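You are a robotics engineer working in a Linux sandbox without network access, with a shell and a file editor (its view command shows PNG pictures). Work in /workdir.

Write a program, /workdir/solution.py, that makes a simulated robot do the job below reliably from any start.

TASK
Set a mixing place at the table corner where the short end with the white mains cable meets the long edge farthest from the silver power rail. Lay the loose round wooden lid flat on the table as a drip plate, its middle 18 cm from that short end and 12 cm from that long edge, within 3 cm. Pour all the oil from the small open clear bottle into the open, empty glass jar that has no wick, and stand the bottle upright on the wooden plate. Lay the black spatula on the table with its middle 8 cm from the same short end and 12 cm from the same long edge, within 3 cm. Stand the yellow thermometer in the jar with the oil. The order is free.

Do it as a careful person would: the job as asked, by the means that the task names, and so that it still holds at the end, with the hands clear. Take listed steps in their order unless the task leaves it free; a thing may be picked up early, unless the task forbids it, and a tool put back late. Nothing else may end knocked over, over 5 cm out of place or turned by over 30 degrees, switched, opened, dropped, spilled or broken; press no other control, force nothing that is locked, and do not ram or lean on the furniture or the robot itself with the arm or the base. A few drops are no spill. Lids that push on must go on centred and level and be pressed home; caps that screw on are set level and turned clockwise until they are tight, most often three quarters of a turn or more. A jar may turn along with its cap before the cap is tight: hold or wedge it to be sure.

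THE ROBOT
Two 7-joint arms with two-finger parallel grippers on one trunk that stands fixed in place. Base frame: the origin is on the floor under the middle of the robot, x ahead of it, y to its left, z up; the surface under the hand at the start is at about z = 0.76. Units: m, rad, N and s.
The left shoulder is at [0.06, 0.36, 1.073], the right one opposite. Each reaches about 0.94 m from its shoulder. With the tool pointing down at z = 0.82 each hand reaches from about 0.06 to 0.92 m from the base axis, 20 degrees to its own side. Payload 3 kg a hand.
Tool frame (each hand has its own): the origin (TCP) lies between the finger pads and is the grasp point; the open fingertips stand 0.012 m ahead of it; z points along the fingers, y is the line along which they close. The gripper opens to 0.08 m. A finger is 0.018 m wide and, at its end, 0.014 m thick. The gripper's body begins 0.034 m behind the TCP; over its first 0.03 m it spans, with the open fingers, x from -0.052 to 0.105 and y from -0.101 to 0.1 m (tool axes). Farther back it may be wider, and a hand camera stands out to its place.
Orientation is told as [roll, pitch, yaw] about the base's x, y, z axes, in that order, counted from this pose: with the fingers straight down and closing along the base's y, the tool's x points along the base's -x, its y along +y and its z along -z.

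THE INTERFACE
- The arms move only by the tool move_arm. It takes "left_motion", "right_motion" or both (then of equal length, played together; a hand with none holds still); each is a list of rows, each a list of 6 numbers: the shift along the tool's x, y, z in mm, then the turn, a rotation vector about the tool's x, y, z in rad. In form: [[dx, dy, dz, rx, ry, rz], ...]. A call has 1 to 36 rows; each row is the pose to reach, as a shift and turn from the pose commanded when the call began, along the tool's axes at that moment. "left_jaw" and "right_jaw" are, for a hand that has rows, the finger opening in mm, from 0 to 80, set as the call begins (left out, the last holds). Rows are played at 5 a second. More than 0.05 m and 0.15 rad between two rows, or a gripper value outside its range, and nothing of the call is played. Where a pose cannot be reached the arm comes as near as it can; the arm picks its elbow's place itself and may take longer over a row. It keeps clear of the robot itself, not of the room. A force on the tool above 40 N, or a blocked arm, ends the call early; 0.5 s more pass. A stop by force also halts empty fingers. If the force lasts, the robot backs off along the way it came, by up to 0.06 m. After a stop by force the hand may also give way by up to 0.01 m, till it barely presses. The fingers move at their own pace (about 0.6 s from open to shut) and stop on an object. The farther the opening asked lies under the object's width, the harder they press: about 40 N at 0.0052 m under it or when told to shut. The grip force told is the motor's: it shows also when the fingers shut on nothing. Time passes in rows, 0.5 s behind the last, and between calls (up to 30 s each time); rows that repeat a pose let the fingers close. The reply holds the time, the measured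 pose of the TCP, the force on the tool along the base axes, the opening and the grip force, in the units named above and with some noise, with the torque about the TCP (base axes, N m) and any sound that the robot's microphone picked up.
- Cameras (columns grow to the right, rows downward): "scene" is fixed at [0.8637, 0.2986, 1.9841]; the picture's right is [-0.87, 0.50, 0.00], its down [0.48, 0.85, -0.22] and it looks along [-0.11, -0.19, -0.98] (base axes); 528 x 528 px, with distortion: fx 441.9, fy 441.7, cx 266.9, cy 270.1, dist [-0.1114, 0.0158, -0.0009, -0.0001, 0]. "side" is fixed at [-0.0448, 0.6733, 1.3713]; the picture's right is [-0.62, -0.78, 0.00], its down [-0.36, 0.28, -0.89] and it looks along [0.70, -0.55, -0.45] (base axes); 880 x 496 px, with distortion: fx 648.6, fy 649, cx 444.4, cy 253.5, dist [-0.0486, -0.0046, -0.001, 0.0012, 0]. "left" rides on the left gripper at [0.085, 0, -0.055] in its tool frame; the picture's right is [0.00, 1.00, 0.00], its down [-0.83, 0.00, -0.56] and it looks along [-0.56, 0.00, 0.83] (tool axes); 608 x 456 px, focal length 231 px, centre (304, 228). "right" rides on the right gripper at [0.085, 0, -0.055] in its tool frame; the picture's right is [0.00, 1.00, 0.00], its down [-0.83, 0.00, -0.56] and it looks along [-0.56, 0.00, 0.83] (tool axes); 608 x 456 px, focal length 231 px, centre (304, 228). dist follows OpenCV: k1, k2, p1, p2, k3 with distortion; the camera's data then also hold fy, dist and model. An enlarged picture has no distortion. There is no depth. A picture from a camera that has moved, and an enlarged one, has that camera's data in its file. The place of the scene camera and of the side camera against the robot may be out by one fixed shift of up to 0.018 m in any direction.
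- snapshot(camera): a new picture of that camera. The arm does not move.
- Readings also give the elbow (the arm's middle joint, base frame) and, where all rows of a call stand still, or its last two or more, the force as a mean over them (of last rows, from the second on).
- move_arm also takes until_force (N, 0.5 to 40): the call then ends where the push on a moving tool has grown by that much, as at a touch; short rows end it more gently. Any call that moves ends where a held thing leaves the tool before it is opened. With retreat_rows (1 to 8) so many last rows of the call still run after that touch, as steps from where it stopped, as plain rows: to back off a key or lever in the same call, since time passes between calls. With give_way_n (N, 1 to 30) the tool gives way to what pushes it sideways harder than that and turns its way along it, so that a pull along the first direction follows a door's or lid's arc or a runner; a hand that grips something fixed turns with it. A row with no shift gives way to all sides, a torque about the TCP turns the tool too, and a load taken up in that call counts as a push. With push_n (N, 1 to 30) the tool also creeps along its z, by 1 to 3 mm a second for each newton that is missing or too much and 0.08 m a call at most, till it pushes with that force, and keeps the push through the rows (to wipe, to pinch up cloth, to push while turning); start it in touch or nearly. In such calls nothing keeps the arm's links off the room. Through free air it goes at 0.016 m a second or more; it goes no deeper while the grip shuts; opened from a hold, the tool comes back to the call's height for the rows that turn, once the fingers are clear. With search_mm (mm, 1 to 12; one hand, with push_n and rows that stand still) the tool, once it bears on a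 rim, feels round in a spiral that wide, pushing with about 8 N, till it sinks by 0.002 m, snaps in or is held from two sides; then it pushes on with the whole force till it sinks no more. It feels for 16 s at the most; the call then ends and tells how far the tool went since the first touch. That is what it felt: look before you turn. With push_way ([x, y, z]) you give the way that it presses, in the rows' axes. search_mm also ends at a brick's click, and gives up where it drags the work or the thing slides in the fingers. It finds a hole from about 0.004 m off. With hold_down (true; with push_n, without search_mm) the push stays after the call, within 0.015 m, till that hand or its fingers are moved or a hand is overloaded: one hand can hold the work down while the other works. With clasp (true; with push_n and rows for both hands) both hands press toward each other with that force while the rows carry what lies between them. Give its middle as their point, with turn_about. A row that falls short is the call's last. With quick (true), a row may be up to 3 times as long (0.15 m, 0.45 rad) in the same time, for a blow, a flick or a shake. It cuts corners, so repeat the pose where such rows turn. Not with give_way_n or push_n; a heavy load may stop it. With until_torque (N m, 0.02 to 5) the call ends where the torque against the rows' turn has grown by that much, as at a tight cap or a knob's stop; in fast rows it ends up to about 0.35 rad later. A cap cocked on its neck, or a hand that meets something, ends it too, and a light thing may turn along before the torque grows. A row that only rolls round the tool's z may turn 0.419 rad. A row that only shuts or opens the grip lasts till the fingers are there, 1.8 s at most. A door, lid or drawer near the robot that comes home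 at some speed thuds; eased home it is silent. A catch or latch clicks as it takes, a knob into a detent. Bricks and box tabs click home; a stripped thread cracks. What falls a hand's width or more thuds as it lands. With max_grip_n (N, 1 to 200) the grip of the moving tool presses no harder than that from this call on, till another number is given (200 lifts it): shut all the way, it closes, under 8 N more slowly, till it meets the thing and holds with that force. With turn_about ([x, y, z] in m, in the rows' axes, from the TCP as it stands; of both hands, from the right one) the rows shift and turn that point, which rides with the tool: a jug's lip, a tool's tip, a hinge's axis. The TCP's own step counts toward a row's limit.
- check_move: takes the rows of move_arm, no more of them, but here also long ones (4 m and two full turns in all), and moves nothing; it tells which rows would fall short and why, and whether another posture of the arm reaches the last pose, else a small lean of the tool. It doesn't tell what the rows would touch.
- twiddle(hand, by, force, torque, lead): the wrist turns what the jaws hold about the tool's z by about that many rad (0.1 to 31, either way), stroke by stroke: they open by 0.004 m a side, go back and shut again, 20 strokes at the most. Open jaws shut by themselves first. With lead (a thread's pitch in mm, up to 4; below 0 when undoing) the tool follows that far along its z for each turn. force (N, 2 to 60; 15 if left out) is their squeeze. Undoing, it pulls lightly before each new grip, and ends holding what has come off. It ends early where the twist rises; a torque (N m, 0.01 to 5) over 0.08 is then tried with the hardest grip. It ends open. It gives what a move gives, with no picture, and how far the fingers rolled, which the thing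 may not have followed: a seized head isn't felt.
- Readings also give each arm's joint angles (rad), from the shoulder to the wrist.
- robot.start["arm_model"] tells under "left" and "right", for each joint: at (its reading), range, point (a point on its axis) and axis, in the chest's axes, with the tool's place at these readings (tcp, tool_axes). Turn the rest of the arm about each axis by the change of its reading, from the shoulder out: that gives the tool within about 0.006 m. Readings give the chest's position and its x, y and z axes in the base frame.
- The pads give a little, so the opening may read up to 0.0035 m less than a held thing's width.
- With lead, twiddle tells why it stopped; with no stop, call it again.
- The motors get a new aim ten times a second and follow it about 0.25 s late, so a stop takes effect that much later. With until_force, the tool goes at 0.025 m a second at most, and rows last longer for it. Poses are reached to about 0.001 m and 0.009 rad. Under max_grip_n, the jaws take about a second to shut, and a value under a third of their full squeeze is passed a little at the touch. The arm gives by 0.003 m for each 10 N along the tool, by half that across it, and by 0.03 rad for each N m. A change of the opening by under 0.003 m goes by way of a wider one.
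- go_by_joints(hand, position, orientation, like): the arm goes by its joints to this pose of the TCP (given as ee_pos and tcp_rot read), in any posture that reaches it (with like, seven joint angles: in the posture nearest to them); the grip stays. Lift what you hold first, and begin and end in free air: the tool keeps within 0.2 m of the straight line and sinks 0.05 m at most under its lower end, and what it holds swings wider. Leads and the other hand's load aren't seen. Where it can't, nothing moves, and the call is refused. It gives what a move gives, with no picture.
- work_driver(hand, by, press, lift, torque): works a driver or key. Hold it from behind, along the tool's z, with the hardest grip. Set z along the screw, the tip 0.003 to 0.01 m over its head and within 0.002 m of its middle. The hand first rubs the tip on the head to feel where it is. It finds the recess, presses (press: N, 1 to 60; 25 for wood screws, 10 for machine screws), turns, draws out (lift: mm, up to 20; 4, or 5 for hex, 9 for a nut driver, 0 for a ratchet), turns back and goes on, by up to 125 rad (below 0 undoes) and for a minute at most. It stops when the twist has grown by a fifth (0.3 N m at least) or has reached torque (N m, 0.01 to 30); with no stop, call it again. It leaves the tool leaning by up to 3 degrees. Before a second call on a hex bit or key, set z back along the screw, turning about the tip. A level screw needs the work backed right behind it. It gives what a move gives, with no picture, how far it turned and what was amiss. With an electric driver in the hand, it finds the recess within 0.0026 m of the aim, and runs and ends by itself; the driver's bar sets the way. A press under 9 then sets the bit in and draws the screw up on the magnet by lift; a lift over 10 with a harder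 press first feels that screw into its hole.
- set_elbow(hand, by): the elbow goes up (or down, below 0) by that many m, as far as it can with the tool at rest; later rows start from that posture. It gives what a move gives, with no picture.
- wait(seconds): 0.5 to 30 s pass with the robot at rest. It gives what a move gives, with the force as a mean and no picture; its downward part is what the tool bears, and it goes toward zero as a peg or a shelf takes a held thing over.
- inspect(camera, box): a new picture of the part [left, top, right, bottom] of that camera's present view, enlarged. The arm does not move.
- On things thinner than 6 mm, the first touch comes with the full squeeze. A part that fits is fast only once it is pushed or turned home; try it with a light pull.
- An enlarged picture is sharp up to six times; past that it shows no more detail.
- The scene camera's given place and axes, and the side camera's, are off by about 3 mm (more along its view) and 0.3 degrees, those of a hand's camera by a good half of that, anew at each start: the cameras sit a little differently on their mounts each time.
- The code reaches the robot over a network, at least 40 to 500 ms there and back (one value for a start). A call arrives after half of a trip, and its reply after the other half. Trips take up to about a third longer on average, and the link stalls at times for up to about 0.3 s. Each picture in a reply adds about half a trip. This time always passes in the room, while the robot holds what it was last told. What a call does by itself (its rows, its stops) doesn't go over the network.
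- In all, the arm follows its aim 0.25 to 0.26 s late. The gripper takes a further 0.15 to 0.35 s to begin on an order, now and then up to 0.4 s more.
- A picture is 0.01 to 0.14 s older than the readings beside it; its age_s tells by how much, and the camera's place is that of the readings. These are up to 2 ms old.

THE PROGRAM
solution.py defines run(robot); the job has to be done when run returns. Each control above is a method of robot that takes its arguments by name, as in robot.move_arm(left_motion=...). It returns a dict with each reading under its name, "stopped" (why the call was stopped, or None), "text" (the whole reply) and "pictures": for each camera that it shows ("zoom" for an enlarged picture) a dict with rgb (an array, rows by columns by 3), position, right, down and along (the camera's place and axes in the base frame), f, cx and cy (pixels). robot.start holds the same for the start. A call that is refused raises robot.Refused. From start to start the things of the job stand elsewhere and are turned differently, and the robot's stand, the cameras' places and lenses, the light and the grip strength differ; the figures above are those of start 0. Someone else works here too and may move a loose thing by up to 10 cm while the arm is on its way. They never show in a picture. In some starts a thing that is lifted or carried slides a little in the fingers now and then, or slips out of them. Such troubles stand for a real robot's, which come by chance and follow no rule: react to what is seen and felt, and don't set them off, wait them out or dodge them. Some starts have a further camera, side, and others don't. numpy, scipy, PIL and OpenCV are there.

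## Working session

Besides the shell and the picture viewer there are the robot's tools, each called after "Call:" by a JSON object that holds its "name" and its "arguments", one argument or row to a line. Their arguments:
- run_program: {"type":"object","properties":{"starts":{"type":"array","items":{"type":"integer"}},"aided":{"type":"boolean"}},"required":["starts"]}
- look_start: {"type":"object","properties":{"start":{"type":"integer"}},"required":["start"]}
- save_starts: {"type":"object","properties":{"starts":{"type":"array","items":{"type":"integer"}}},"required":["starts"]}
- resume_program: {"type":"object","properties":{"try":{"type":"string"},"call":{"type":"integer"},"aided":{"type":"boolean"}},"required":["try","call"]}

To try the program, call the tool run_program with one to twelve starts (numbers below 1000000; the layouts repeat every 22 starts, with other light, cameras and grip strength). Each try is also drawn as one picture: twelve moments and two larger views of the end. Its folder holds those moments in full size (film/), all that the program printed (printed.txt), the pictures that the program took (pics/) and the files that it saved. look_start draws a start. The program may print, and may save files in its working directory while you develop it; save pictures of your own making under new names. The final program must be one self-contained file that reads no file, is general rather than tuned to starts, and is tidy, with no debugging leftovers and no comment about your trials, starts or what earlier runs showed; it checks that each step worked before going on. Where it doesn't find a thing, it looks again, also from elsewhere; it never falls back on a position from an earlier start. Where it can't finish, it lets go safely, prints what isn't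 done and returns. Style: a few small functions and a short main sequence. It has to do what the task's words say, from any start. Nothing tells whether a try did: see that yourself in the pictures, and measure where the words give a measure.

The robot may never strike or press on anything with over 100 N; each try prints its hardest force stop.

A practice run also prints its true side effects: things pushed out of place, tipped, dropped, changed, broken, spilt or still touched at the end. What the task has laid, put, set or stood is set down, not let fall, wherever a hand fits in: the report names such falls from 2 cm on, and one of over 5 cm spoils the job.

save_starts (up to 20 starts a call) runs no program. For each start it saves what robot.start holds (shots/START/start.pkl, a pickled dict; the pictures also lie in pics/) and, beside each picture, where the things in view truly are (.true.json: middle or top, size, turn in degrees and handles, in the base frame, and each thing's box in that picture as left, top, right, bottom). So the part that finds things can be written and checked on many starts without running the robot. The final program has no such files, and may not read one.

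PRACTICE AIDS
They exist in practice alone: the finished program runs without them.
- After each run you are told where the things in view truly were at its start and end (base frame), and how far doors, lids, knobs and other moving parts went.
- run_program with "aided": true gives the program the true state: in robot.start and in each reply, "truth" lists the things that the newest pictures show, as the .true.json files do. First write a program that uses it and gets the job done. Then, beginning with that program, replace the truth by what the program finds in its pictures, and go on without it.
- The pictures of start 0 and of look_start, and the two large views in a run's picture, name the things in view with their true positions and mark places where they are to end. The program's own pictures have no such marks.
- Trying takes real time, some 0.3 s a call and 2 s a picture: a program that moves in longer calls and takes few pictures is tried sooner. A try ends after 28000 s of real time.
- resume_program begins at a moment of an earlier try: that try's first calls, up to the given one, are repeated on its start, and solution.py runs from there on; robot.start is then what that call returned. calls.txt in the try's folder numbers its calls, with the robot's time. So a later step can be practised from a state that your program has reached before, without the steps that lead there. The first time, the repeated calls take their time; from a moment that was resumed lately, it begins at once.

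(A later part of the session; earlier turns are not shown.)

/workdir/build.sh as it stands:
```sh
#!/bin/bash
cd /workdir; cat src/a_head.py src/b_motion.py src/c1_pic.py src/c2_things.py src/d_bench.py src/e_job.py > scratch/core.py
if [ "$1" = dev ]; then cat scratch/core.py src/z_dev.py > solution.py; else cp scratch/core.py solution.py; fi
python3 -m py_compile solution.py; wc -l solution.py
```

```bash
cd /workdir && cat src/d_bench.py src/e_job.py
```

```text
# ---------------------------------------------------------------- the bench

THINGS = ("lid", "jar", "bottle", "spatula", "thermometer")
GOALS = {"lid": (0.18, 0.12), "spatula": (0.08, 0.12)}
WORK_AREA = (0.32, 0.22)
LOOKOUTS = ((0.25, 0.15), (0.45, 0.3), (0.2, 0.4), (0.55, 0.12))
PLATE_HEIGHT = 0.017


class Bench:
    """The table, what is known of the things on it, and the means to look at them."""

    def __init__(self, robot):
        self.robot, readings = robot, dict(robot.start)
        self.arms = [Arm(robot, name, readings) for name in HANDS]
        self.cameras = {name: Picture(robot.start["pictures"][name]) for name in ("scene", *HANDS)}
        self.shifts = {arm.name: hand_camera_shift(self.cameras[arm.name], arm.pose, arm.read("finger_gap"))
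                       for arm in self.arms}
        self.shifts["scene"] = scene_camera_shift(self.cameras["scene"], [self.cameras[name] for name in HANDS])
        self.corner = self.along = self.across = None
        self.places, self.fixtures = {}, []
        self.held, self.poured, self.standing = None, False, False

    def at(self, from_short_end, from_long_edge):
        """A place on the table, turned along the short end."""
        return np.array([*(self.corner + from_short_end * self.along + from_long_edge * self.across),
                         np.arctan2(self.across[1], self.across[0])])

    def on_table(self, point):
        return min((point[:3] - self.corner) @ self.along, (point[:3] - self.corner) @ self.across) > 0.02

    def obstacles(self, *but):
        """Upright cylinders (x, y, radius, top) round all that stands on the table."""
        things = self.fixtures + [thing for thing in self.places.items() if thing[0] not in (*but, "spatula")]
        return [(*place[:2], KINDS[name].radius, place[2] + KINDS[name].height) for name, place in things]

    def zoom(self, camera, middle, radius, height=0.1):
        """A new picture, enlarged to an upright cylinder."""
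        points = placed(np.vstack([ring(1000 * radius, 1000 * z, 16)[:, 0] for z in (0, height)]), [*middle[:3], 0])
        if camera in HANDS:
            arm = self.arms[HANDS.index(camera)]
            points = from_tool(arm.first_pose, to_tool(arm.pose, points))
        at, size = self.cameras[camera].pixels(points), self.cameras[camera].size
        low = np.clip([at.real.min(), at.imag.min()], 0, size * 5 // 6)
        high = np.clip([at.real.max(), at.imag.max()], low + size // 6, size)
        data = self.robot.inspect(camera=camera, box=[int(edge) for edge in (*low, *high)])["pictures"]["zoom"]
        return Picture(data, self.shifts[camera] * (np.array(data["right"]) if camera in HANDS else 1))

    def search(self, name, camera, middle, reach, picture=None):
        """Look for a thing round `middle`, closer where in doubt; notes its place if it is found."""
        kind = KINDS[name]
        picture = picture or self.zoom(camera, middle, reach + kind.extent, kind.height)
        found = find(picture, name, middle, reach)
        if self.held:
            found = [(place, fit) for place, fit in found if apart(place, self.held[0].pose) > 0.045]
        if found and found[0][1] < max([kind.least_fit] + [fit + 0.15 for _, fit in found[1:]]):
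            found = [closer for place, _ in found[:3] for closer in
                     find(self.zoom(camera, place, kind.extent + 0.03, kind.height), name, place, 0.014)[:1]]
        place, fit = max(found, key=lambda candidate: candidate[1], default=(None, 0))
        if fit >= kind.least_fit:
            self.places[name] = place
        return fit >= kind.least_fit

    def recheck(self, name, cameras):
        """Look for a thing round its last place with one camera after another; how far it has moved."""
        before = self.places[name]
        for camera in cameras:
            if self.search(name, camera, before, 0.125):
                return apart(self.places[name], before) + 0.05 * abs(wrapped(self.places[name][3] - before[3]))
        return None

    def park(self, arm):
        """Bring a hand out of the way, to where its camera overlooks the work."""
        home = np.array([0.42, 0.5 * arm.side, TABLE + 0.36, -arm.side * deg(70), deg(-20)])
        if np.abs(arm.aim - home).max() > 0.01:
            arm.go([raised(arm.aim, SAFE), home], jaw=0.08)

    def viewpoints(self):
        """One camera after another, the hands' also from over the table."""
        yield from ("scene", *HANDS)
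        for lookout in LOOKOUTS:
            point = self.at(*lookout)
            arm = self.arms[int(point[1] < 0)]
            pose = np.array([*point[:2], TABLE + 0.33, -arm.side * deg(30), deg(25)])
            self.park(self.arms[int(point[1] >= 0)])
            if arm.reaches([pose]):
                arm.go([pose])
                yield arm.name

    def find_table(self):
        for camera in ("scene", *HANDS):
            data = self.robot.snapshot(camera=camera)["pictures"][camera]
            frame = find_corner(Picture(data, self.shifts["scene"] * (camera == "scene")))
            if frame:
                self.corner, self.along, self.across = frame
                return
        raise Trouble("the table's corner was not found")

    def find_fixtures(self, picture):
        """Note the melters and closed jars, which the hands have to keep clear of."""
        loose = picture.pixels(np.array([place[:3] + [0, 0, KINDS[name].height] for name, place in self.places.items()]))
        for name in ("melter", "closed jar"):
            for place, fit in find(picture, name, self.at(*WORK_AREA), 0.5):
                nearest = np.abs(loose - picture.pixels(place[:3] + [0, 0, KINDS[name].height])).min()
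                if fit > KINDS[name].least_fit and nearest > 12 and all(apart(place, p) > 0.05 for _, p in self.fixtures):
                    self.fixtures.append((name, place))

    def thermometer_in_jar(self):
        """Whether two cameras agree on a yellow head in the air beside the jar's mouth."""
        jar = self.places["jar"]
        spots = placed(box_grid((-0.1, -0.1, 0.1), (0.1, 0.1, 0.16), 0.006), jar)[:, None]
        return sum(is_yellow(self.zoom(camera, jar, 0.11, 0.17).colours(spots)) for camera in ("scene", *HANDS)).max() > 1.8

    def survey(self):
        """With both hands out of the way, find the table and all the things anew."""
        for arm in self.arms:
            self.park(arm)
        if self.corner is None:
            self.find_table()
        middle, self.places = self.at(*WORK_AREA), {}
        overview = self.zoom("scene", middle, 0.45)
        for name in THINGS:
            if name == "thermometer" and self.poured and "jar" in self.places:
                self.standing = self.thermometer_in_jar()
                if self.standing:
                    continue
            for camera in self.viewpoints():
                if self.search(name, camera, middle, 0.45, overview if camera == "scene" else None):
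                    break
            if name == "bottle" and self.bottle_offset() < 0.04:
                self.search(name, camera, self.places["lid"] + [0, 0, PLATE_HEIGHT, 0], 0.045)
            for arm in self.arms:
                self.park(arm)
        if self.places:
            self.find_fixtures(overview)

    def bottle_offset(self):
        """How far the bottle stands from the plate's middle."""
        return apart(self.places["bottle"], self.places["lid"]) if {"bottle", "lid"} <= set(self.places) else np.inf

    def undone(self):
        """The things that are not yet as the task wants them."""
        done = {name: name in self.places and apart(self.places[name], self.at(*goal)) < 0.018 for name, goal in GOALS.items()}
        done.update(bottle=self.poured and self.bottle_offset() < 0.014, thermometer=self.standing)
        return [name for name in done if not done[name]]


# ---------------------------------------------------------------- planning

LIFTS = ((0.03, 0), (0.03, 0.12), (0.03, -0.12), (0.06, 0), (0.11, 0), (0.14, 0), (0.2, 0))
LANDING = 0.018
BOTTLE_LIP = np.array([-0.0205, 0, 0.091])
POUR = ((0, -0.07, 0.045), (30, -0.035, 0.04), (55, -0.012, 0.028), (70, -0.01, 0.018), (90, -0.008, 0.014),
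        (110, -0.004, 0.014), (128, 0, 0.014))
STAND = ((25, 0, 0.135), (25, 0, 0.085), (25, 0.018, 0.03), (30, 0.027, 0.014), (39, 0.028, 0.011))


def pinch(x, y, z, yaw, pitch):
    """A hold at this height, or higher if the fingertips would touch the table."""
    return np.array([x, y, max(z, 0.004 + 0.012 * np.cos(pitch) + 0.009 * abs(np.sin(pitch))), yaw, pitch])


class Handling(NamedTuple):
    """How a thing is gripped: holds with their penalties, the openings, and the points that must stay clear."""
    holds: list
    opening: float
    width: tuple
    force: float
    bulk: np.ndarray


HANDLING = {
    "lid": Handling([(pinch(0, 0, 0.018, 0, deg(t)), abs(t) / 8) for t in (0, -15, 15)],
                    0.08, (0.066, 0.077), 25, ring(37, -5, 12)[:, 0]),
    "spatula": Handling([(pinch(x, y, 0, yaw, deg(t)), abs(t) / 15 + 25 * abs(x - 0.012)) for yaw in (0, np.pi)
                         for x, y in ((0.015, -0.0035), (-0.01, -0.0053), (-0.03, -0.0063)) for t in (0, -15, 15, -30, 30)],
                        0.036, (0.006, 0.018), 200, strokes(SPATULA_EDGE, -8, 20)[:, 0]),
    "bottle": Handling([(tool_pose((0, 0, 0.074), 0, deg(t), (0, 0, 0.002)), abs(t - 62) / 10) for t in (52, 62, 72)],
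                       0.07, (0.033, 0.044), 200,
                       np.vstack([ring(r, z, 12)[:, 0] for r, z in ((24.5, 0), (24.5, 23), (24.5, 46), (20.5, 91))])),
    "thermometer": Handling([(pinch(0, 0, 0.018, yaw, deg(t)), abs(t) / 30) for yaw in (0, np.pi) for t in (0, 8, 16, 24, -8, -16)],
                            0.066, (0.04, 0.049), 200, strokes([(0, 0), (165, 0)], -10, 8, False)[:, 0]),
}


def turned(arm, name, hold, place, either_way=False):
    """The place with each angle at which the arm may hold the thing there."""
    yaws = arm.yaws(place)
    if KINDS[name].long:
        lined_up = hold[3] + place[3] + np.pi * np.arange(-4, 5, 1 if either_way else 2)
        yaws = lined_up[np.abs(lined_up - yaws.mean()) < np.pi]
    return [np.array([*place[:3], yaw - hold[3]]) for yaw in yaws]


def carries(bench, hold, start, onward, penalty=0.0):
    """Routes that carry a thing to the poses `onward`, each with a penalty; low ones over the table come cheap."""
    aside = heading(np.arctan2(*(onward[0] - start)[1::-1]) + np.pi / 2)
    for lift, detour in LIFTS:
        up, over = raised(start, TABLE + hold[2] + lift), raised(onward[0], TABLE + hold[2] + lift)
        between = (up + over) / 2 + [*(detour * aside), 0, 0]
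        yield [start, up, between, over, *onward], penalty + 20 * lift + 3 * sum(not bench.on_table(p) for p in (between, over))


def to_rest(bench, arm, name, hold, start, goal=None):
    """Routes that set a thing down: at its goal, or at the given place."""
    if goal is None:
        goal = bench.places["lid"] + [0, 0, PLATE_HEIGHT, 0] if name == "bottle" else bench.at(*GOALS[name])
    for place in turned(arm, name, hold, goal, name == "spatula"):
        end = posed(hold, place)
        yield from carries(bench, hold, start, [end + UP * LANDING, end, backed(end, 0.06)])


def to_pour(bench, arm, name, hold, start):
    """Routes that tip the bottle over the jar (by tilt, lip beyond its middle, lip above its rim) and back."""
    mouth, lip = bench.places["jar"][:3] + [0, 0, KINDS["jar"].height], to_tool(hold, BOTTLE_LIP)
    for yaw, higher in itertools.product(arm.yaws(mouth), (0, 0.01)):
        poses = [tool_pose(mouth - beyond * heading(yaw) + [0, 0, above + higher], yaw, hold[4] - deg(tilt), lip)
                 for tilt, beyond, above in POUR]
        yield from carries(bench, hold, start, poses + poses[-3::-2], 150 * higher)


def to_stand(bench, arm, name, hold, start):
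    """Routes that lean the thermometer into the jar (by lean, tip beyond its middle, tip's height)."""
    jar, tip, way = bench.places["jar"][:3], to_tool(hold, PROBE_TIP), np.sign(np.cos(hold[3]))
    for yaw in arm.yaws(jar):
        poses = [tool_pose(jar + way * beyond * heading(yaw) + [0, 0, z], yaw, hold[4] + way * deg(90 - lean), tip)
                 for lean, beyond, z in STAND]
        yield from carries(bench, hold, start, poses + [backed(poses[-1], 0.06)])


def ranked(bench, arm, name, hold, options, joints):
    """The free ones among the routes for a held thing as (cost, route, last posture), best first."""
    routes, penalties = map(np.array, zip(*options))
    obstacles = bench.obstacles(name, "lid") if name == "bottle" else bench.obstacles(name)
    costs, ends = arm.judge(routes, joints, obstacles, HANDLING[name].opening, to_tool(hold, HANDLING[name].bulk))
    return [(costs[i] + penalties[i], routes[i], ends[i]) for i in np.argsort(costs + penalties) if np.isfinite(costs[i])]


def plan_carry(bench, leg, **goal):
    """The best route of this kind for the thing in the hand."""
    arm, name, hold = bench.held
    for _, route, _ in ranked(bench, arm, name, hold, leg(bench, arm, name, hold, arm.aim, **goal), arm.read("joint angles"))[:12]:
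        if arm.reaches(route[1:]):
            return route[1:]
    raise Trouble(f"no free way to carry the {name}")


def approach(arm, grasp):
    near = backed(grasp, 0.06)
    return np.array([arm.aim, raised(arm.aim, SAFE), raised(near, SAFE), near, grasp])


def plan_grasp(bench, name, legs):
    """The arm, hold and angle for a grasp from which all the legs that follow are free."""
    grasps, plans = [], []
    for arm in bench.arms:
        holds = [(hold, penalty, place) for hold, penalty in HANDLING[name].holds
                 for place in turned(arm, name, hold, bench.places[name])]
        routes = np.array([approach(arm, posed(hold, place)) for hold, _, place in holds])
        costs, ends = arm.judge(routes, arm.read("joint angles"), bench.obstacles(name), HANDLING[name].opening)
        grasps += [(cost + penalty, arm, hold, place[3], route, joints)
                   for cost, (hold, penalty, place), route, joints in zip(costs, holds, routes, ends) if np.isfinite(cost)]
    for cost, arm, hold, angle, route, joints in sorted(grasps, key=lambda grasp: grasp[0])[:50]:
        pose = route[-1]
        for leg in legs:
            ways = ranked(bench, arm, name, hold, leg(bench, arm, name, hold, pose), joints)
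            if not ways:
                break
            cost, pose, joints = cost + ways[0][0], ways[0][1][-1], ways[0][2]
        else:
            plans.append((cost, arm, hold, angle, route))
            if len(plans) == 10:
                break
    for _, arm, hold, angle, route in sorted(plans, key=lambda plan: plan[0]):
        if arm.reaches(route[1:]):
            return arm, hold, angle
    raise Trouble(f"no free way to grasp the {name}")


# ---------------------------------------------------------------- handling

def reach_for(bench, name, legs):
    """Bring a hand close to a thing, planning anew whenever its camera shows the thing elsewhere."""
    for _ in range(5):
        arm, hold, angle = plan_grasp(bench, name, legs)
        planned = bench.places[name]

        def grasp():
            place = bench.places[name]
            return posed(hold, [*place[:3], angle + wrapped(place[3] - planned[3])])

        def as_planned():
            return apart(bench.places[name], planned) < 0.012 and abs(grasp()[3] - hold[3] - angle) < deg(10)

        bench.park(bench.arms[1 - bench.arms.index(arm)])
        arm.go(approach(arm, grasp())[1:3], jaw=HANDLING[name].opening)
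        if bench.recheck(name, [arm.name]) is None:
            raise Trouble(f"the {name} is not where it was")
        if as_planned():
            arm.go([backed(grasp(), 0.06)], step=0.025)
            if bench.search(name, arm.name, bench.places[name], 0.035) and as_planned():
                return arm, hold, grasp()
            arm.go([raised(arm.aim, SAFE)])
            bench.recheck(name, [arm.name])
    raise Trouble(f"the {name} does not stay where it is seen")


def pick(bench, name, legs):
    """Grasp a thing and check that it is between the fingers."""
    handling = HANDLING[name]
    arm, hold, grasp = reach_for(bench, name, legs)
    arm.settle(backed(grasp, 0.035))
    if arm.move([grasp], step=0.003, until_force=3):
        raise Trouble(f"the fingers met something on the way to the {name}")
    if not handling.width[0] < arm.grip(0, handling.force) < handling.width[1]:
        raise Trouble(f"the fingers did not close on the {name}")
    bench.held = arm, name, hold + UP * (arm.pose[2] - grasp[2])
    return arm


def check_hold(bench):
    """Make sure that the thing is still in the hand, and see how it sits there."""
    arm, name, hold = bench.held
    if not arm.holding:
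        raise Trouble(f"the {name} has slipped out")
    if name in HELD_OUTLINES:
        seen, fit = find_hold(bench.zoom(arm.name, arm.pose - UP * 0.03, 0.07, 0.06), arm.pose, name, hold)
        if fit > 0.5:
            bench.held = arm, name, np.array([seen[0], hold[1], seen[2], hold[3], seen[4]])


def bring(bench, leg, target=None, **goal):
    """Carry the held thing to the start of a leg, looking after it and the target; returns the poses from there."""
    arm, name, _ = bench.held
    cameras = [arm.name, "scene", HANDS[1 - HANDS.index(arm.name)]]
    for other in {"jar", "bottle", target} & set(bench.places) - {name}:
        bench.recheck(other, ["scene"])
    for looks in range(5):
        route = plan_carry(bench, leg, **goal)
        there = looks and np.abs(route[:4] - arm.aim).max() < 0.025
        arm.go(route[:4], step=0.02, turn=0.09)
        if there:
            return route[3:]
        check_hold(bench)
        if not target:
            return route[3:]
        bench.recheck(target, cameras)
    raise Trouble(f"the {target} does not stay where it is seen")


def set_down(bench, poses):
    """Lower the held thing until it bears on what is under it, and let go."""
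    arm, name, _ = bench.held
    arm.settle(poses[0])
    arm.move([poses[1] - UP * {"bottle": 0.01, "lid": 0.003}.get(name, 0)], step=0.0015, until_force=3)
    bench.held = None
    arm.withdraw(HANDLING[name].opening)


def lay(bench, name):
    pick(bench, name, [to_rest])
    set_down(bench, bring(bench, to_rest))


def pour(bench):
    """Tip the held bottle over the jar until it has run dry, and right it again."""
    arm, poses = bench.held[0], bring(bench, to_pour, "jar")
    try:
        arm.go(poses[1:3], step=0.015, turn=0.08)
        arm.go(poses[3:5], step=0.01, turn=0.025)
        arm.go(poses[5:7], step=0.01, turn=0.04)
        bench.robot.wait(seconds=10)
        bench.poured = True
    finally:
        arm.move([pose for pose in poses[7:] if pose[4] > arm.aim[4]] or poses[:1], step=0.015, turn=0.08)
    check_hold(bench)


def empty_and_stand(bench, name):
    pick(bench, name, [to_rest] if bench.poured else [to_pour, to_rest])
    if not bench.poured:
        pour(bench)
    set_down(bench, bring(bench, to_rest, "lid"))


def lean_in_jar(bench, name):
    """Lower the thermometer's tip to the jar's floor, lean it on the rim and let go."""
    arm = pick(bench, name, [to_stand])
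    poses = bring(bench, to_stand, "jar")
    if arm.move(poses[1:3], step=0.004, until_force=2):
        arm.go(poses[:1], step=0.01)
        raise Trouble("the probe met something on its way into the jar")
    arm.move(poses[3:5], step=0.002, turn=0.015, until_force=1.5)
    bench.held = None
    arm.withdraw(HANDLING[name].opening)


def let_go(bench):
    """After a trouble: put back what is still held, open the hands and lift them clear."""
    if bench.held and bench.held[0].holding:
        arm, name, hold = bench.held
        try:
            set_down(bench, bring(bench, to_rest, goal=bench.places[name]))
        except Trouble:
            arm.move([arm.aim + UP * (TABLE + hold[2] - arm.aim[2])], step=0.003, until_force=3)
    bench.held = None
    for arm in bench.arms:
        if arm.aim[2] < SAFE - 0.01:
            arm.withdraw(0.08)


# ---------------------------------------------------------------- the job

STEPS = {"lid": lay, "spatula": lay, "bottle": empty_and_stand, "thermometer": lean_in_jar}
NEEDS = {"bottle": {"jar", "lid"}, "thermometer": {"jar"}}


def next_step(bench, failures):
    """The thing to deal with next: in the usual order, but those that gave no trouble first."""
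    undone = bench.undone()
    ready = [name for name in undone if {name, *NEEDS.get(name, ())} <= set(bench.places) and failures[name] < 4
             and not (name == "lid" and bench.bottle_offset() < 0.05)
             and not (name == "bottle" and "lid" in undone and bench.bottle_offset() >= 0.05)
             and not (name == "thermometer" and not bench.poured)]
    return min(ready, key=lambda name: failures[name] + 2 * (name == "thermometer"), default=None)


def run(robot):
    bench, failures = Bench(robot), dict.fromkeys(STEPS, 0)
    for _ in range(16):
        name = None
        try:
            let_go(bench)
            bench.survey()
            name = next_step(bench, failures)
            if name is None:
                break
            STEPS[name](bench, name)
        except (Trouble, robot.Refused) as trouble:
            print(f"Trouble: {trouble}")
            failures[name] = failures.get(name, 0) + 1
    undone = bench.undone() if bench.corner is not None else list(STEPS)
    print(f"Not done: {', '.join(undone)}" if undone else "The mixing place is set.")
```

```bash
cd /workdir && cat src/z_dev.py tools/mock.py tools/plan_all.py tools/lg.sh tools/show.py tools/lib.py
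```

```text
# ---------------------------------------------------------------- development only
import pickle as _pickle, time as _time, sys as _sys
_NAMES = {"lid": "wooden lid", "jar": "candle jar", "bottle": "oil bottle", "thermometer": "thermometer", "spatula": "spatula"}
_LOG = open('log.txt', 'w', buffering=1)
def _say(*a): print(*a, file=_LOG)
def _true_place(t, n):
    p = np.array([*t['centre'][:2], TABLE]); a = deg(t.get('yaw', 0))
    if n == 'thermometer': a -= np.pi / 2; p = p - 0.069 * heading(a)
    return np.array([*p, a if KINDS[n].long else 0])
class Spy:
    def __init__(s, robot):
        s.r = robot; s.start = robot.start; s.Refused = robot.Refused; s.n = 0; s.known = {}; s.note('start', {}, robot.start)
    def note(s, name, kw, r):
        ch = []
        for t in r.get('truth', []):
            if t['name'] in _NAMES.values():
                o = s.known.get(t['name'])
                if o is None or np.abs(np.subtract(o['centre'], t['centre'])).max() > 0.0015 or abs(o.get('tilt', 0) - t.get('tilt', 0)) > 1:
                    ch.append(f"{t['name']} {t['centre']} y{t.get('yaw')} t{t.get('tilt')}")
                s.known[t['name']] = t
        line = f"{s.n} t={r.get('t')} {name} " + ' '.join(f'{k}={v}' for k, v in kw.items() if not k.endswith('_motion'))
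        if name == 'move_arm':
            for h in [h for h in HANDS if h + '_motion' in kw]:
                line += f" {h}[{len(kw[h+'_motion'])}] p{r[h+'_ee_pos']} r{r[h+'_tcp_rot']} F{r[h+'_contact_force']} gap {r[h+'_finger_gap']} g{r[h+'_grip_force']} q{r[h+'_joint angles']}"
        if name == 'wait': line += f" F{r['left_contact_force']} {r['right_contact_force']} T{r['left_wrist_torque']} {r['right_wrist_torque']}"
        if name == 'check_move': line += ' ' + r['text']
        else:
            extra = [l for l in r.get('text', '').split('\n') if not l.startswith(('left', 'right', 'chest', 't:', 'stopped', 'stops so')) and 'of its own' not in l]
            if extra: line += ' TEXT ' + '|'.join(extra)
        if r.get('stopped'): line += f" STOPPED {r['stopped']}"
        if ch: line += '\n      TRUTH ' + '; '.join(ch)
        _say(line)
    def __getattr__(s, name):
        def call(**kw):
            try: r = getattr(s.r, name)(**kw)
            except s.Refused as e: _say('REFUSED', name, e); raise
            s.n += 1; s.note(name, kw, r); return r
        return call
_spy = None
_find, _find_hold, _run, _plan_grasp, _plan_carry, _survey = find, find_hold, run, plan_grasp, plan_carry, Bench.survey
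def _keep(kind, picture, **kw):
    _pickle.dump(dict(kind=kind, cam={k: v for k, v in picture.data.items() if k != 'rgb'}, position=picture.position, png=cv2.imencode('.png', picture.data['rgb'])[1], truth=dict(_spy.known), **kw), open(f'k_{_spy.n:03d}_{kind}_{kw["name"][:4]}.pkl', 'wb'))
def find(picture, name, middle, reach):
    t = _time.time(); r = _find(picture, name, middle, reach); line = f'   FIND {name} d={np.linalg.norm(picture.position - middle[:3]):.2f} reach={reach} fits ' + '/'.join(f'{f:.2f}' for _, f in r[:3])
    if r and _NAMES.get(name) in _spy.known:
        e = r[0][0] - _true_place(_spy.known[_NAMES[name]], name)
        line += f' err right {1000 * e[:3] @ picture.axes[:, 0] if abs(e[2]) < 1e-6 else 0:.1f} xy {1000 * e[0]:.1f},{1000 * e[1]:.1f}' + (f' a {np.degrees(wrapped(e[3])):.1f}' if KINDS[name].long else '')
    elif r: line += f' at {np.round(r[0][0], 3)}'
    _say(line + f' {_time.time() - t:.1f}s'); _keep('find', picture, name=name, middle=middle, reach=reach); return r
def find_hold(picture, pose, name, hold):
    r = _find_hold(picture, pose, name, hold); d = r[0] - hold
    _say(f'   HOLD {name} fit {r[1]:.2f} change mm {np.round(d[:3] * 1000, 1)} deg {np.round(np.degrees(d[3:]), 1)} now {np.round(r[0], 4)}'); _keep('hold', picture, name=name, pose=pose, hold=hold); return r
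def plan_grasp(bench, name, legs):
    t = _time.time(); r = _plan_grasp(bench, name, legs); _say(f'   GRASP {name} {r[0].name} {np.round(r[1], 3)} angle {r[2]:.2f} {_time.time() - t:.0f}s'); return r
def plan_carry(bench, leg, **goal):
    t = _time.time(); r = _plan_carry(bench, leg, **goal); _say(f'   CARRY {leg.__name__} z {r[0][2]:.3f} mid {np.round(r[1][:2], 3)} to {np.round(r[3], 3)} {_time.time() - t:.0f}s'); return r
def _survey2(self):
    _survey(self); _say('   SURVEY undone', self.undone(), 'corner', np.round(self.corner, 3), 'fixtures', [(n, np.round(p[:2], 3).tolist()) for n, p in self.fixtures], 'shifts', {k: np.round(v, 4).tolist() for k, v in self.shifts.items()})
Bench.survey = _survey2
_init = Trouble.__init__
Trouble.__init__ = lambda self, *a: (_say('   TROUBLE', *a), _init(self, *a))[1]
def run(robot):
    global _spy
    _spy = Spy(robot); _run(_spy)
import sys; sys.path.insert(0,'/workdir/tools'); sys.path.insert(0,'/workdir')
from lib import *
from scipy.spatial.transform import Rotation as Rot
import copy
DOWN=np.diag([-1.,1,-1])
class Mock:
    class Refused(Exception): pass
    def __init__(s,S,i,T=None):
        s.S=S; s.start=start(i); s.T=T or truth(i); s.start['truth']=list(s.T.values()); s.st={k:v for k,v in s.start.items() if k.startswith(('left_','right_'))}
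        s.arms={h:S.Arm(s,h,s.st) for h in ('left','right')}; s.held={}; s.t=0; s.worst=0
    def reply(s): return {**copy.deepcopy(s.st),'stopped':None,'text':'','t':s.t,'truth':copy.deepcopy(list(s.T.values())),'pictures':{}}
    def ik(s,h,q,p,R):
        a=s.arms[h]; q=q[None]
        for _ in range(8):
            P,A,tcp,tool=a.kinematics(q)
            e=np.hstack([p-tcp[0],.3*Rot.from_matrix(R@tool[0].T).as_rotvec()]); J=np.hstack([np.cross(A[0],tcp-P[0]),.3*A[0]]).T
            Ji=J.T@np.linalg.inv(J@J.T+1e-4*np.eye(6)); d=-0.025*q[0]*[0,0,1,0,0,0,0]
            q=np.clip(q+np.clip(d+Ji@(e-J@d),-.3,.3),*a.limits.T)
        return q[0],np.linalg.norm(e)
    def move_arm(s,**kw):
        for h in ('left','right'):
            if h+'_motion' not in kw: continue
            rows=np.array(kw[h+'_motion'],float); assert len(rows)<=36
            p0=np.array(s.st[h+'_ee_pos']); R0=Rot.from_euler('xyz',s.st[h+'_tcp_rot']).as_matrix()@DOWN; q=np.array(s.st[h+'_joint angles'])
            if h+'_jaw' in kw:
                g=kw[h+'_jaw']/1000
                if g==0:
                    n=min(['wooden lid','oil bottle','spatula','thermometer'],key=lambda n:np.linalg.norm(np.array(s.T[n]['centre'])-p0)-(0.06 if n in('spatula','thermometer') else 0)*0.8)
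                    s.held[h]=(n,R0.T@(np.array(s.T[n]['centre'])-p0),s.T[n]['yaw']-np.degrees(s.st[h+'_tcp_rot'][2])); g={'wooden lid':.0724,'oil bottle':.038,'spatula':.011,'thermometer':.045}[n]
                else: s.held.pop(h,None)
                s.st[h+'_finger_gap']=g; s.st[h+'_grip_force']=40 if h in s.held else 0
            last=(p0,R0)
            for r in rows:
                p=p0+R0@r[:3]/1000; R=R0@Rot.from_rotvec(r[3:]).as_matrix()
                assert np.linalg.norm(p-last[0])<=0.05 and Rot.from_matrix(R@last[1].T).magnitude()<=0.15; last=(p,R)
                q,e=s.ik(h,q,p,R); s.t+=.2; s.worst=max(s.worst,e)
            s.st[h+'_ee_pos']=p.tolist(); s.st[h+'_tcp_rot']=Rot.from_matrix(R@DOWN).as_euler('xyz').tolist(); s.st[h+'_joint angles']=q.tolist()
            if h in s.held: s.T[s.held[h][0]]['centre']=(p+R@s.held[h][1]).tolist(); s.T[s.held[h][0]]['yaw']=s.held[h][2]+np.degrees(s.st[h+'_tcp_rot'][2])
        return s.reply()
    def check_move(s,**kw): return {'text':'every row is in reach','pictures':{}}
    def wait(s,**kw): return s.reply()
    def inspect(s,**kw): return {'pictures':{},'text':''}
    snapshot=inspect
import sys; sys.path.insert(0,'/workdir/tools'); sys.path.insert(0,'/workdir/scratch')
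from mock import *
import core as S, io, contextlib, time
from core import *
NAMES = {"lid": "wooden lid", "jar": "candle jar", "bottle": "oil bottle", "thermometer": "thermometer", "spatula": "spatula"}
def true_frame(T):
    t=T['class table']; a=deg(t['yaw'])+np.pi; u=heading(a); v=heading(a-np.pi/2)
    return np.array([*t['top'][:2],TABLE])-0.99*u-0.341*v,u,v
def true_place(T,n):
    t=T[NAMES[n]]; p=np.array([*t['centre'][:2],TABLE]); a=deg(t.get('yaw',0))
    if n=='thermometer': a-=np.pi/2; p=p-0.069*heading(a)
    if n=='bottle' and t['centre'][2]>0.815: p[2]+=0.017
    return np.array([*p,a if KINDS[n].long else 0])
def search(self,name,camera,middle,reach,picture=None): self.places[name]=true_place(self.robot.T,name); return True
def table(self):
    self.corner,self.along,self.across=true_frame(self.robot.T)
    self.fixtures=[('melter',self.at(.427,.452)),('melter',self.at(.632,.366)),('closed jar',self.at(.521,.358))]
Bench.search=search; Bench.find_table=table; Bench.zoom=lambda *a,**k:None; Bench.find_fixtures=lambda *a:None
Bench.thermometer_in_jar=lambda s: s.robot.T['thermometer']['centre'][2]>0.8
S.find_hold=lambda p,pose,n,h:(h,1); S.scene_camera_shift=lambda *a:np.zeros(3); S.hand_camera_shift=lambda *a:0
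out=[]
_r=S.ranked; _pc=S.plan_carry; _pg=S.plan_grasp; last=[0]
def ranked(*a):
    r=_r(*a); last[0]=r[0][0] if r else -1; return r
def pc(b,leg,**g):
    z=b.held[0].aim[2]; r=_pc(b,leg,**g); 
    if np.abs(r[3]-b.held[0].aim).max()>0.025: out.append(f'{leg.__name__[3:]}{last[0]:.1f}^{r[0][2]-TABLE-b.held[2][2]:.2f}')
    return r
def pg(b,n,l):
    r=_pg(b,n,l); out.append(f'| {n[:3]} {r[0].name[0]} y{np.degrees(r[1][3]+r[2]):.0f} p{np.degrees(r[1][4]):.0f}'); return r
S.ranked=ranked; S.plan_carry=pc; S.plan_grasp=pg
def one(i,T=None):
    out.clear(); b=io.StringIO(); t=time.time(); m=Mock(S,i,T)
    with contextlib.redirect_stdout(b): S.run(m)
    print(i,f'{time.time()-t:.0f}s',' '.join(out),b.getvalue().replace('The mixing place is set.','').replace('\n','; '),f'IKmiss {m.worst:.3f}' if m.worst>0.002 else '',flush=True)
if __name__=='__main__':
    for i in map(int,sys.argv[1:]): one(i)
#!/bin/bash
# compact log
sed -E 's/ q\[[^]]*\]//; s/ TEXT stopped in row[^|]*STOPPED/ STOPPED/; s/; the commanded pose now.*//' /workdir/runs/$1/log.txt | grep -v 'every row is in reach' | cut -c1-${2:-260}
import sys; sys.path.insert(0,'/workdir/tools')
from lib import *
d=sys.argv[1]; ids=sys.argv[2].split(','); cols=int(sys.argv[3]) if len(sys.argv)>3 else 3
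d=glob.glob(f'/workdir/runs/{d}*')[0]
fs=sorted(glob.glob(d+'/pics/*.png'))
if ids!=['all']: fs=[f for i in ids for f in fs if os.path.basename(f).startswith(i)]
W=int(sys.argv[4]) if len(sys.argv)>4 else 608
ims=[cv2.imread(f)[...,::-1] for f in fs]; ims=[cv2.resize(i,None,fx=min(W/i.shape[1],W*.75/i.shape[0]),fy=min(W/i.shape[1],W*.75/i.shape[0]),interpolation=cv2.INTER_AREA) for i in ims]
sheet(ims,cols,'/workdir/view/a.png',[os.path.basename(f)[:-4] for f in fs])
import json,pickle,numpy as np,cv2,glob,os
def start(i): return pickle.load(open(f'/workdir/shots/{i}/start.pkl','rb'))
def truth(i):
    T={}
    for f in glob.glob(f'/workdir/shots/{i}/pics/*.true.json'):
        for t in json.load(open(f))['things']: T[t['name']]=t
    return T
def sheet(ims,cols,path,labels=None):
    h=max(i.shape[0] for i in ims); w=max(i.shape[1] for i in ims)
    rows=(len(ims)+cols-1)//cols
    S=np.zeros((rows*h,cols*w,3),np.uint8)
    for k,im in enumerate(ims):
        if im.ndim==2: im=np.dstack([im]*3)
        im=np.ascontiguousarray(im).copy()
        if labels: cv2.putText(im,str(labels[k]),(4,16),cv2.FONT_HERSHEY_SIMPLEX,0.55,(255,255,0),2)
        S[k//cols*h:k//cols*h+im.shape[0],k%cols*w:k%cols*w+im.shape[1]]=im
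    cv2.imwrite(path,S[...,::-1])
def pic(path):
    c=json.load(open(path+'.json')); c={k:(np.array(v) if isinstance(v,list) else v) for k,v in c.items()}
    c['rgb']=cv2.imread(path+'.png')[...,::-1].copy(); return c
```

```bash
cd /workdir && ./build.sh dev
```

```text
1100 solution.py
```

Call:
{"name": "run_program", "arguments": {
  "starts": [0],
  "aided": true
}}

```text
start 0: the program ran to its end; ended at 316 s after 143 calls; force stops 0; side effects: none; picture: runs/013_start0/film.png
truly, at the start (base frame, m): wooden lid middle [0.643, -0.163, 0.771], turned -135.0 degrees; class table top [1.167, 0.417, 0.76], turned -135.0 degrees; oil bottle middle [0.746, 0.004, 0.805], turned -43.0 degrees; candle jar middle [0.47, 0.146, 0.8], turned 145.0 degrees; spatula middle [0.62, 0.166, 0.765], turned -45.0 degrees; thermometer middle [0.701, 0.26, 0.775], turned -135.0 degrees; jar top [0.47, 0.146, 0.77], turned 145.0 degrees; bottle stand middle [1.203, 0.217, 0.78], turned 147.0 degrees; melter lid middle [0.839, -0.065, 0.938], turned -127.0 degrees; laminated menu middle [0.686, -0.194, 0.761], turned -43.0 degrees; laminated guide middle [0.689, -0.195, 0.762], turned -44.0 degrees; work mat middle [0.698, -0.194, 0.76], turned -43.0 degrees; care card middle [0.681, -0.248, 0.762], turned -43.0 degrees; wick tube middle [0.496, -0.243, 0.766], turned -132.0 degrees; melter handle middle [0.848, 0.005, 0.875], turned to 0.0 degrees (shut 0.0, open 132.0); melter heat switch middle [0.812, -0.101, 0.784], turned to -0.0 degrees (shut 0.0, open 14.0)
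truly, at the end (base frame, m): wooden lid middle [0.437, 0.003, 0.768], turned -140.0 degrees; class table top [1.167, 0.417, 0.76], turned -135.0 degrees; oil bottle middle [0.434, 0.006, 0.822], turned 16.0 degrees; candle jar middle [0.47, 0.146, 0.8], turned 145.0 degrees; spatula middle [0.37, -0.072, 0.764], turned -48.0 degrees; thermometer middle [0.701, 0.26, 0.775], turned -135.0 degrees; jar top [0.47, 0.146, 0.77], turned 145.0 degrees; bottle stand middle [1.203, 0.217, 0.78], turned 147.0 degrees; wick tube middle [0.496, -0.243, 0.766], turned -132.0 degrees
truly, parts that move: melter handle turns from 0 (shut) to 132 (open) degrees: 0 at the start, 0 to 0 on the way, 0 at the end; melter heat switch turns from 0 (shut) to 14 (open) degrees: -0 at the start, -0 to -0 on the way, -0 at the end; power button slides from 0 (shut) to 1 (open) mm: -0 at the start, -0 to -0 on the way, -0 at the end; unit button slides from 0 (shut) to 1 (open) mm: -0 at the start, -0 to -0 on the way, -0 at the end; melter handle turns from 0 (shut) to 132 (open) degrees: 0 at the start, 0 to 0 on the way, 0 at the end; melter handle turns from 0 (shut) to 132 (open) degrees: 0 at the start, 0 to 0 on the way, 0 at the end; melter handle turns from 0 (shut) to 132 (open) degrees: 0 at the start, 0 to 0 on the way, 0 at the end
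Trouble: no free way to carry the thermometer
Trouble: no free way to grasp the thermometer
Trouble: no free way to grasp the thermometer
Trouble: no free way to grasp the thermometer
Not done: thermometer
```

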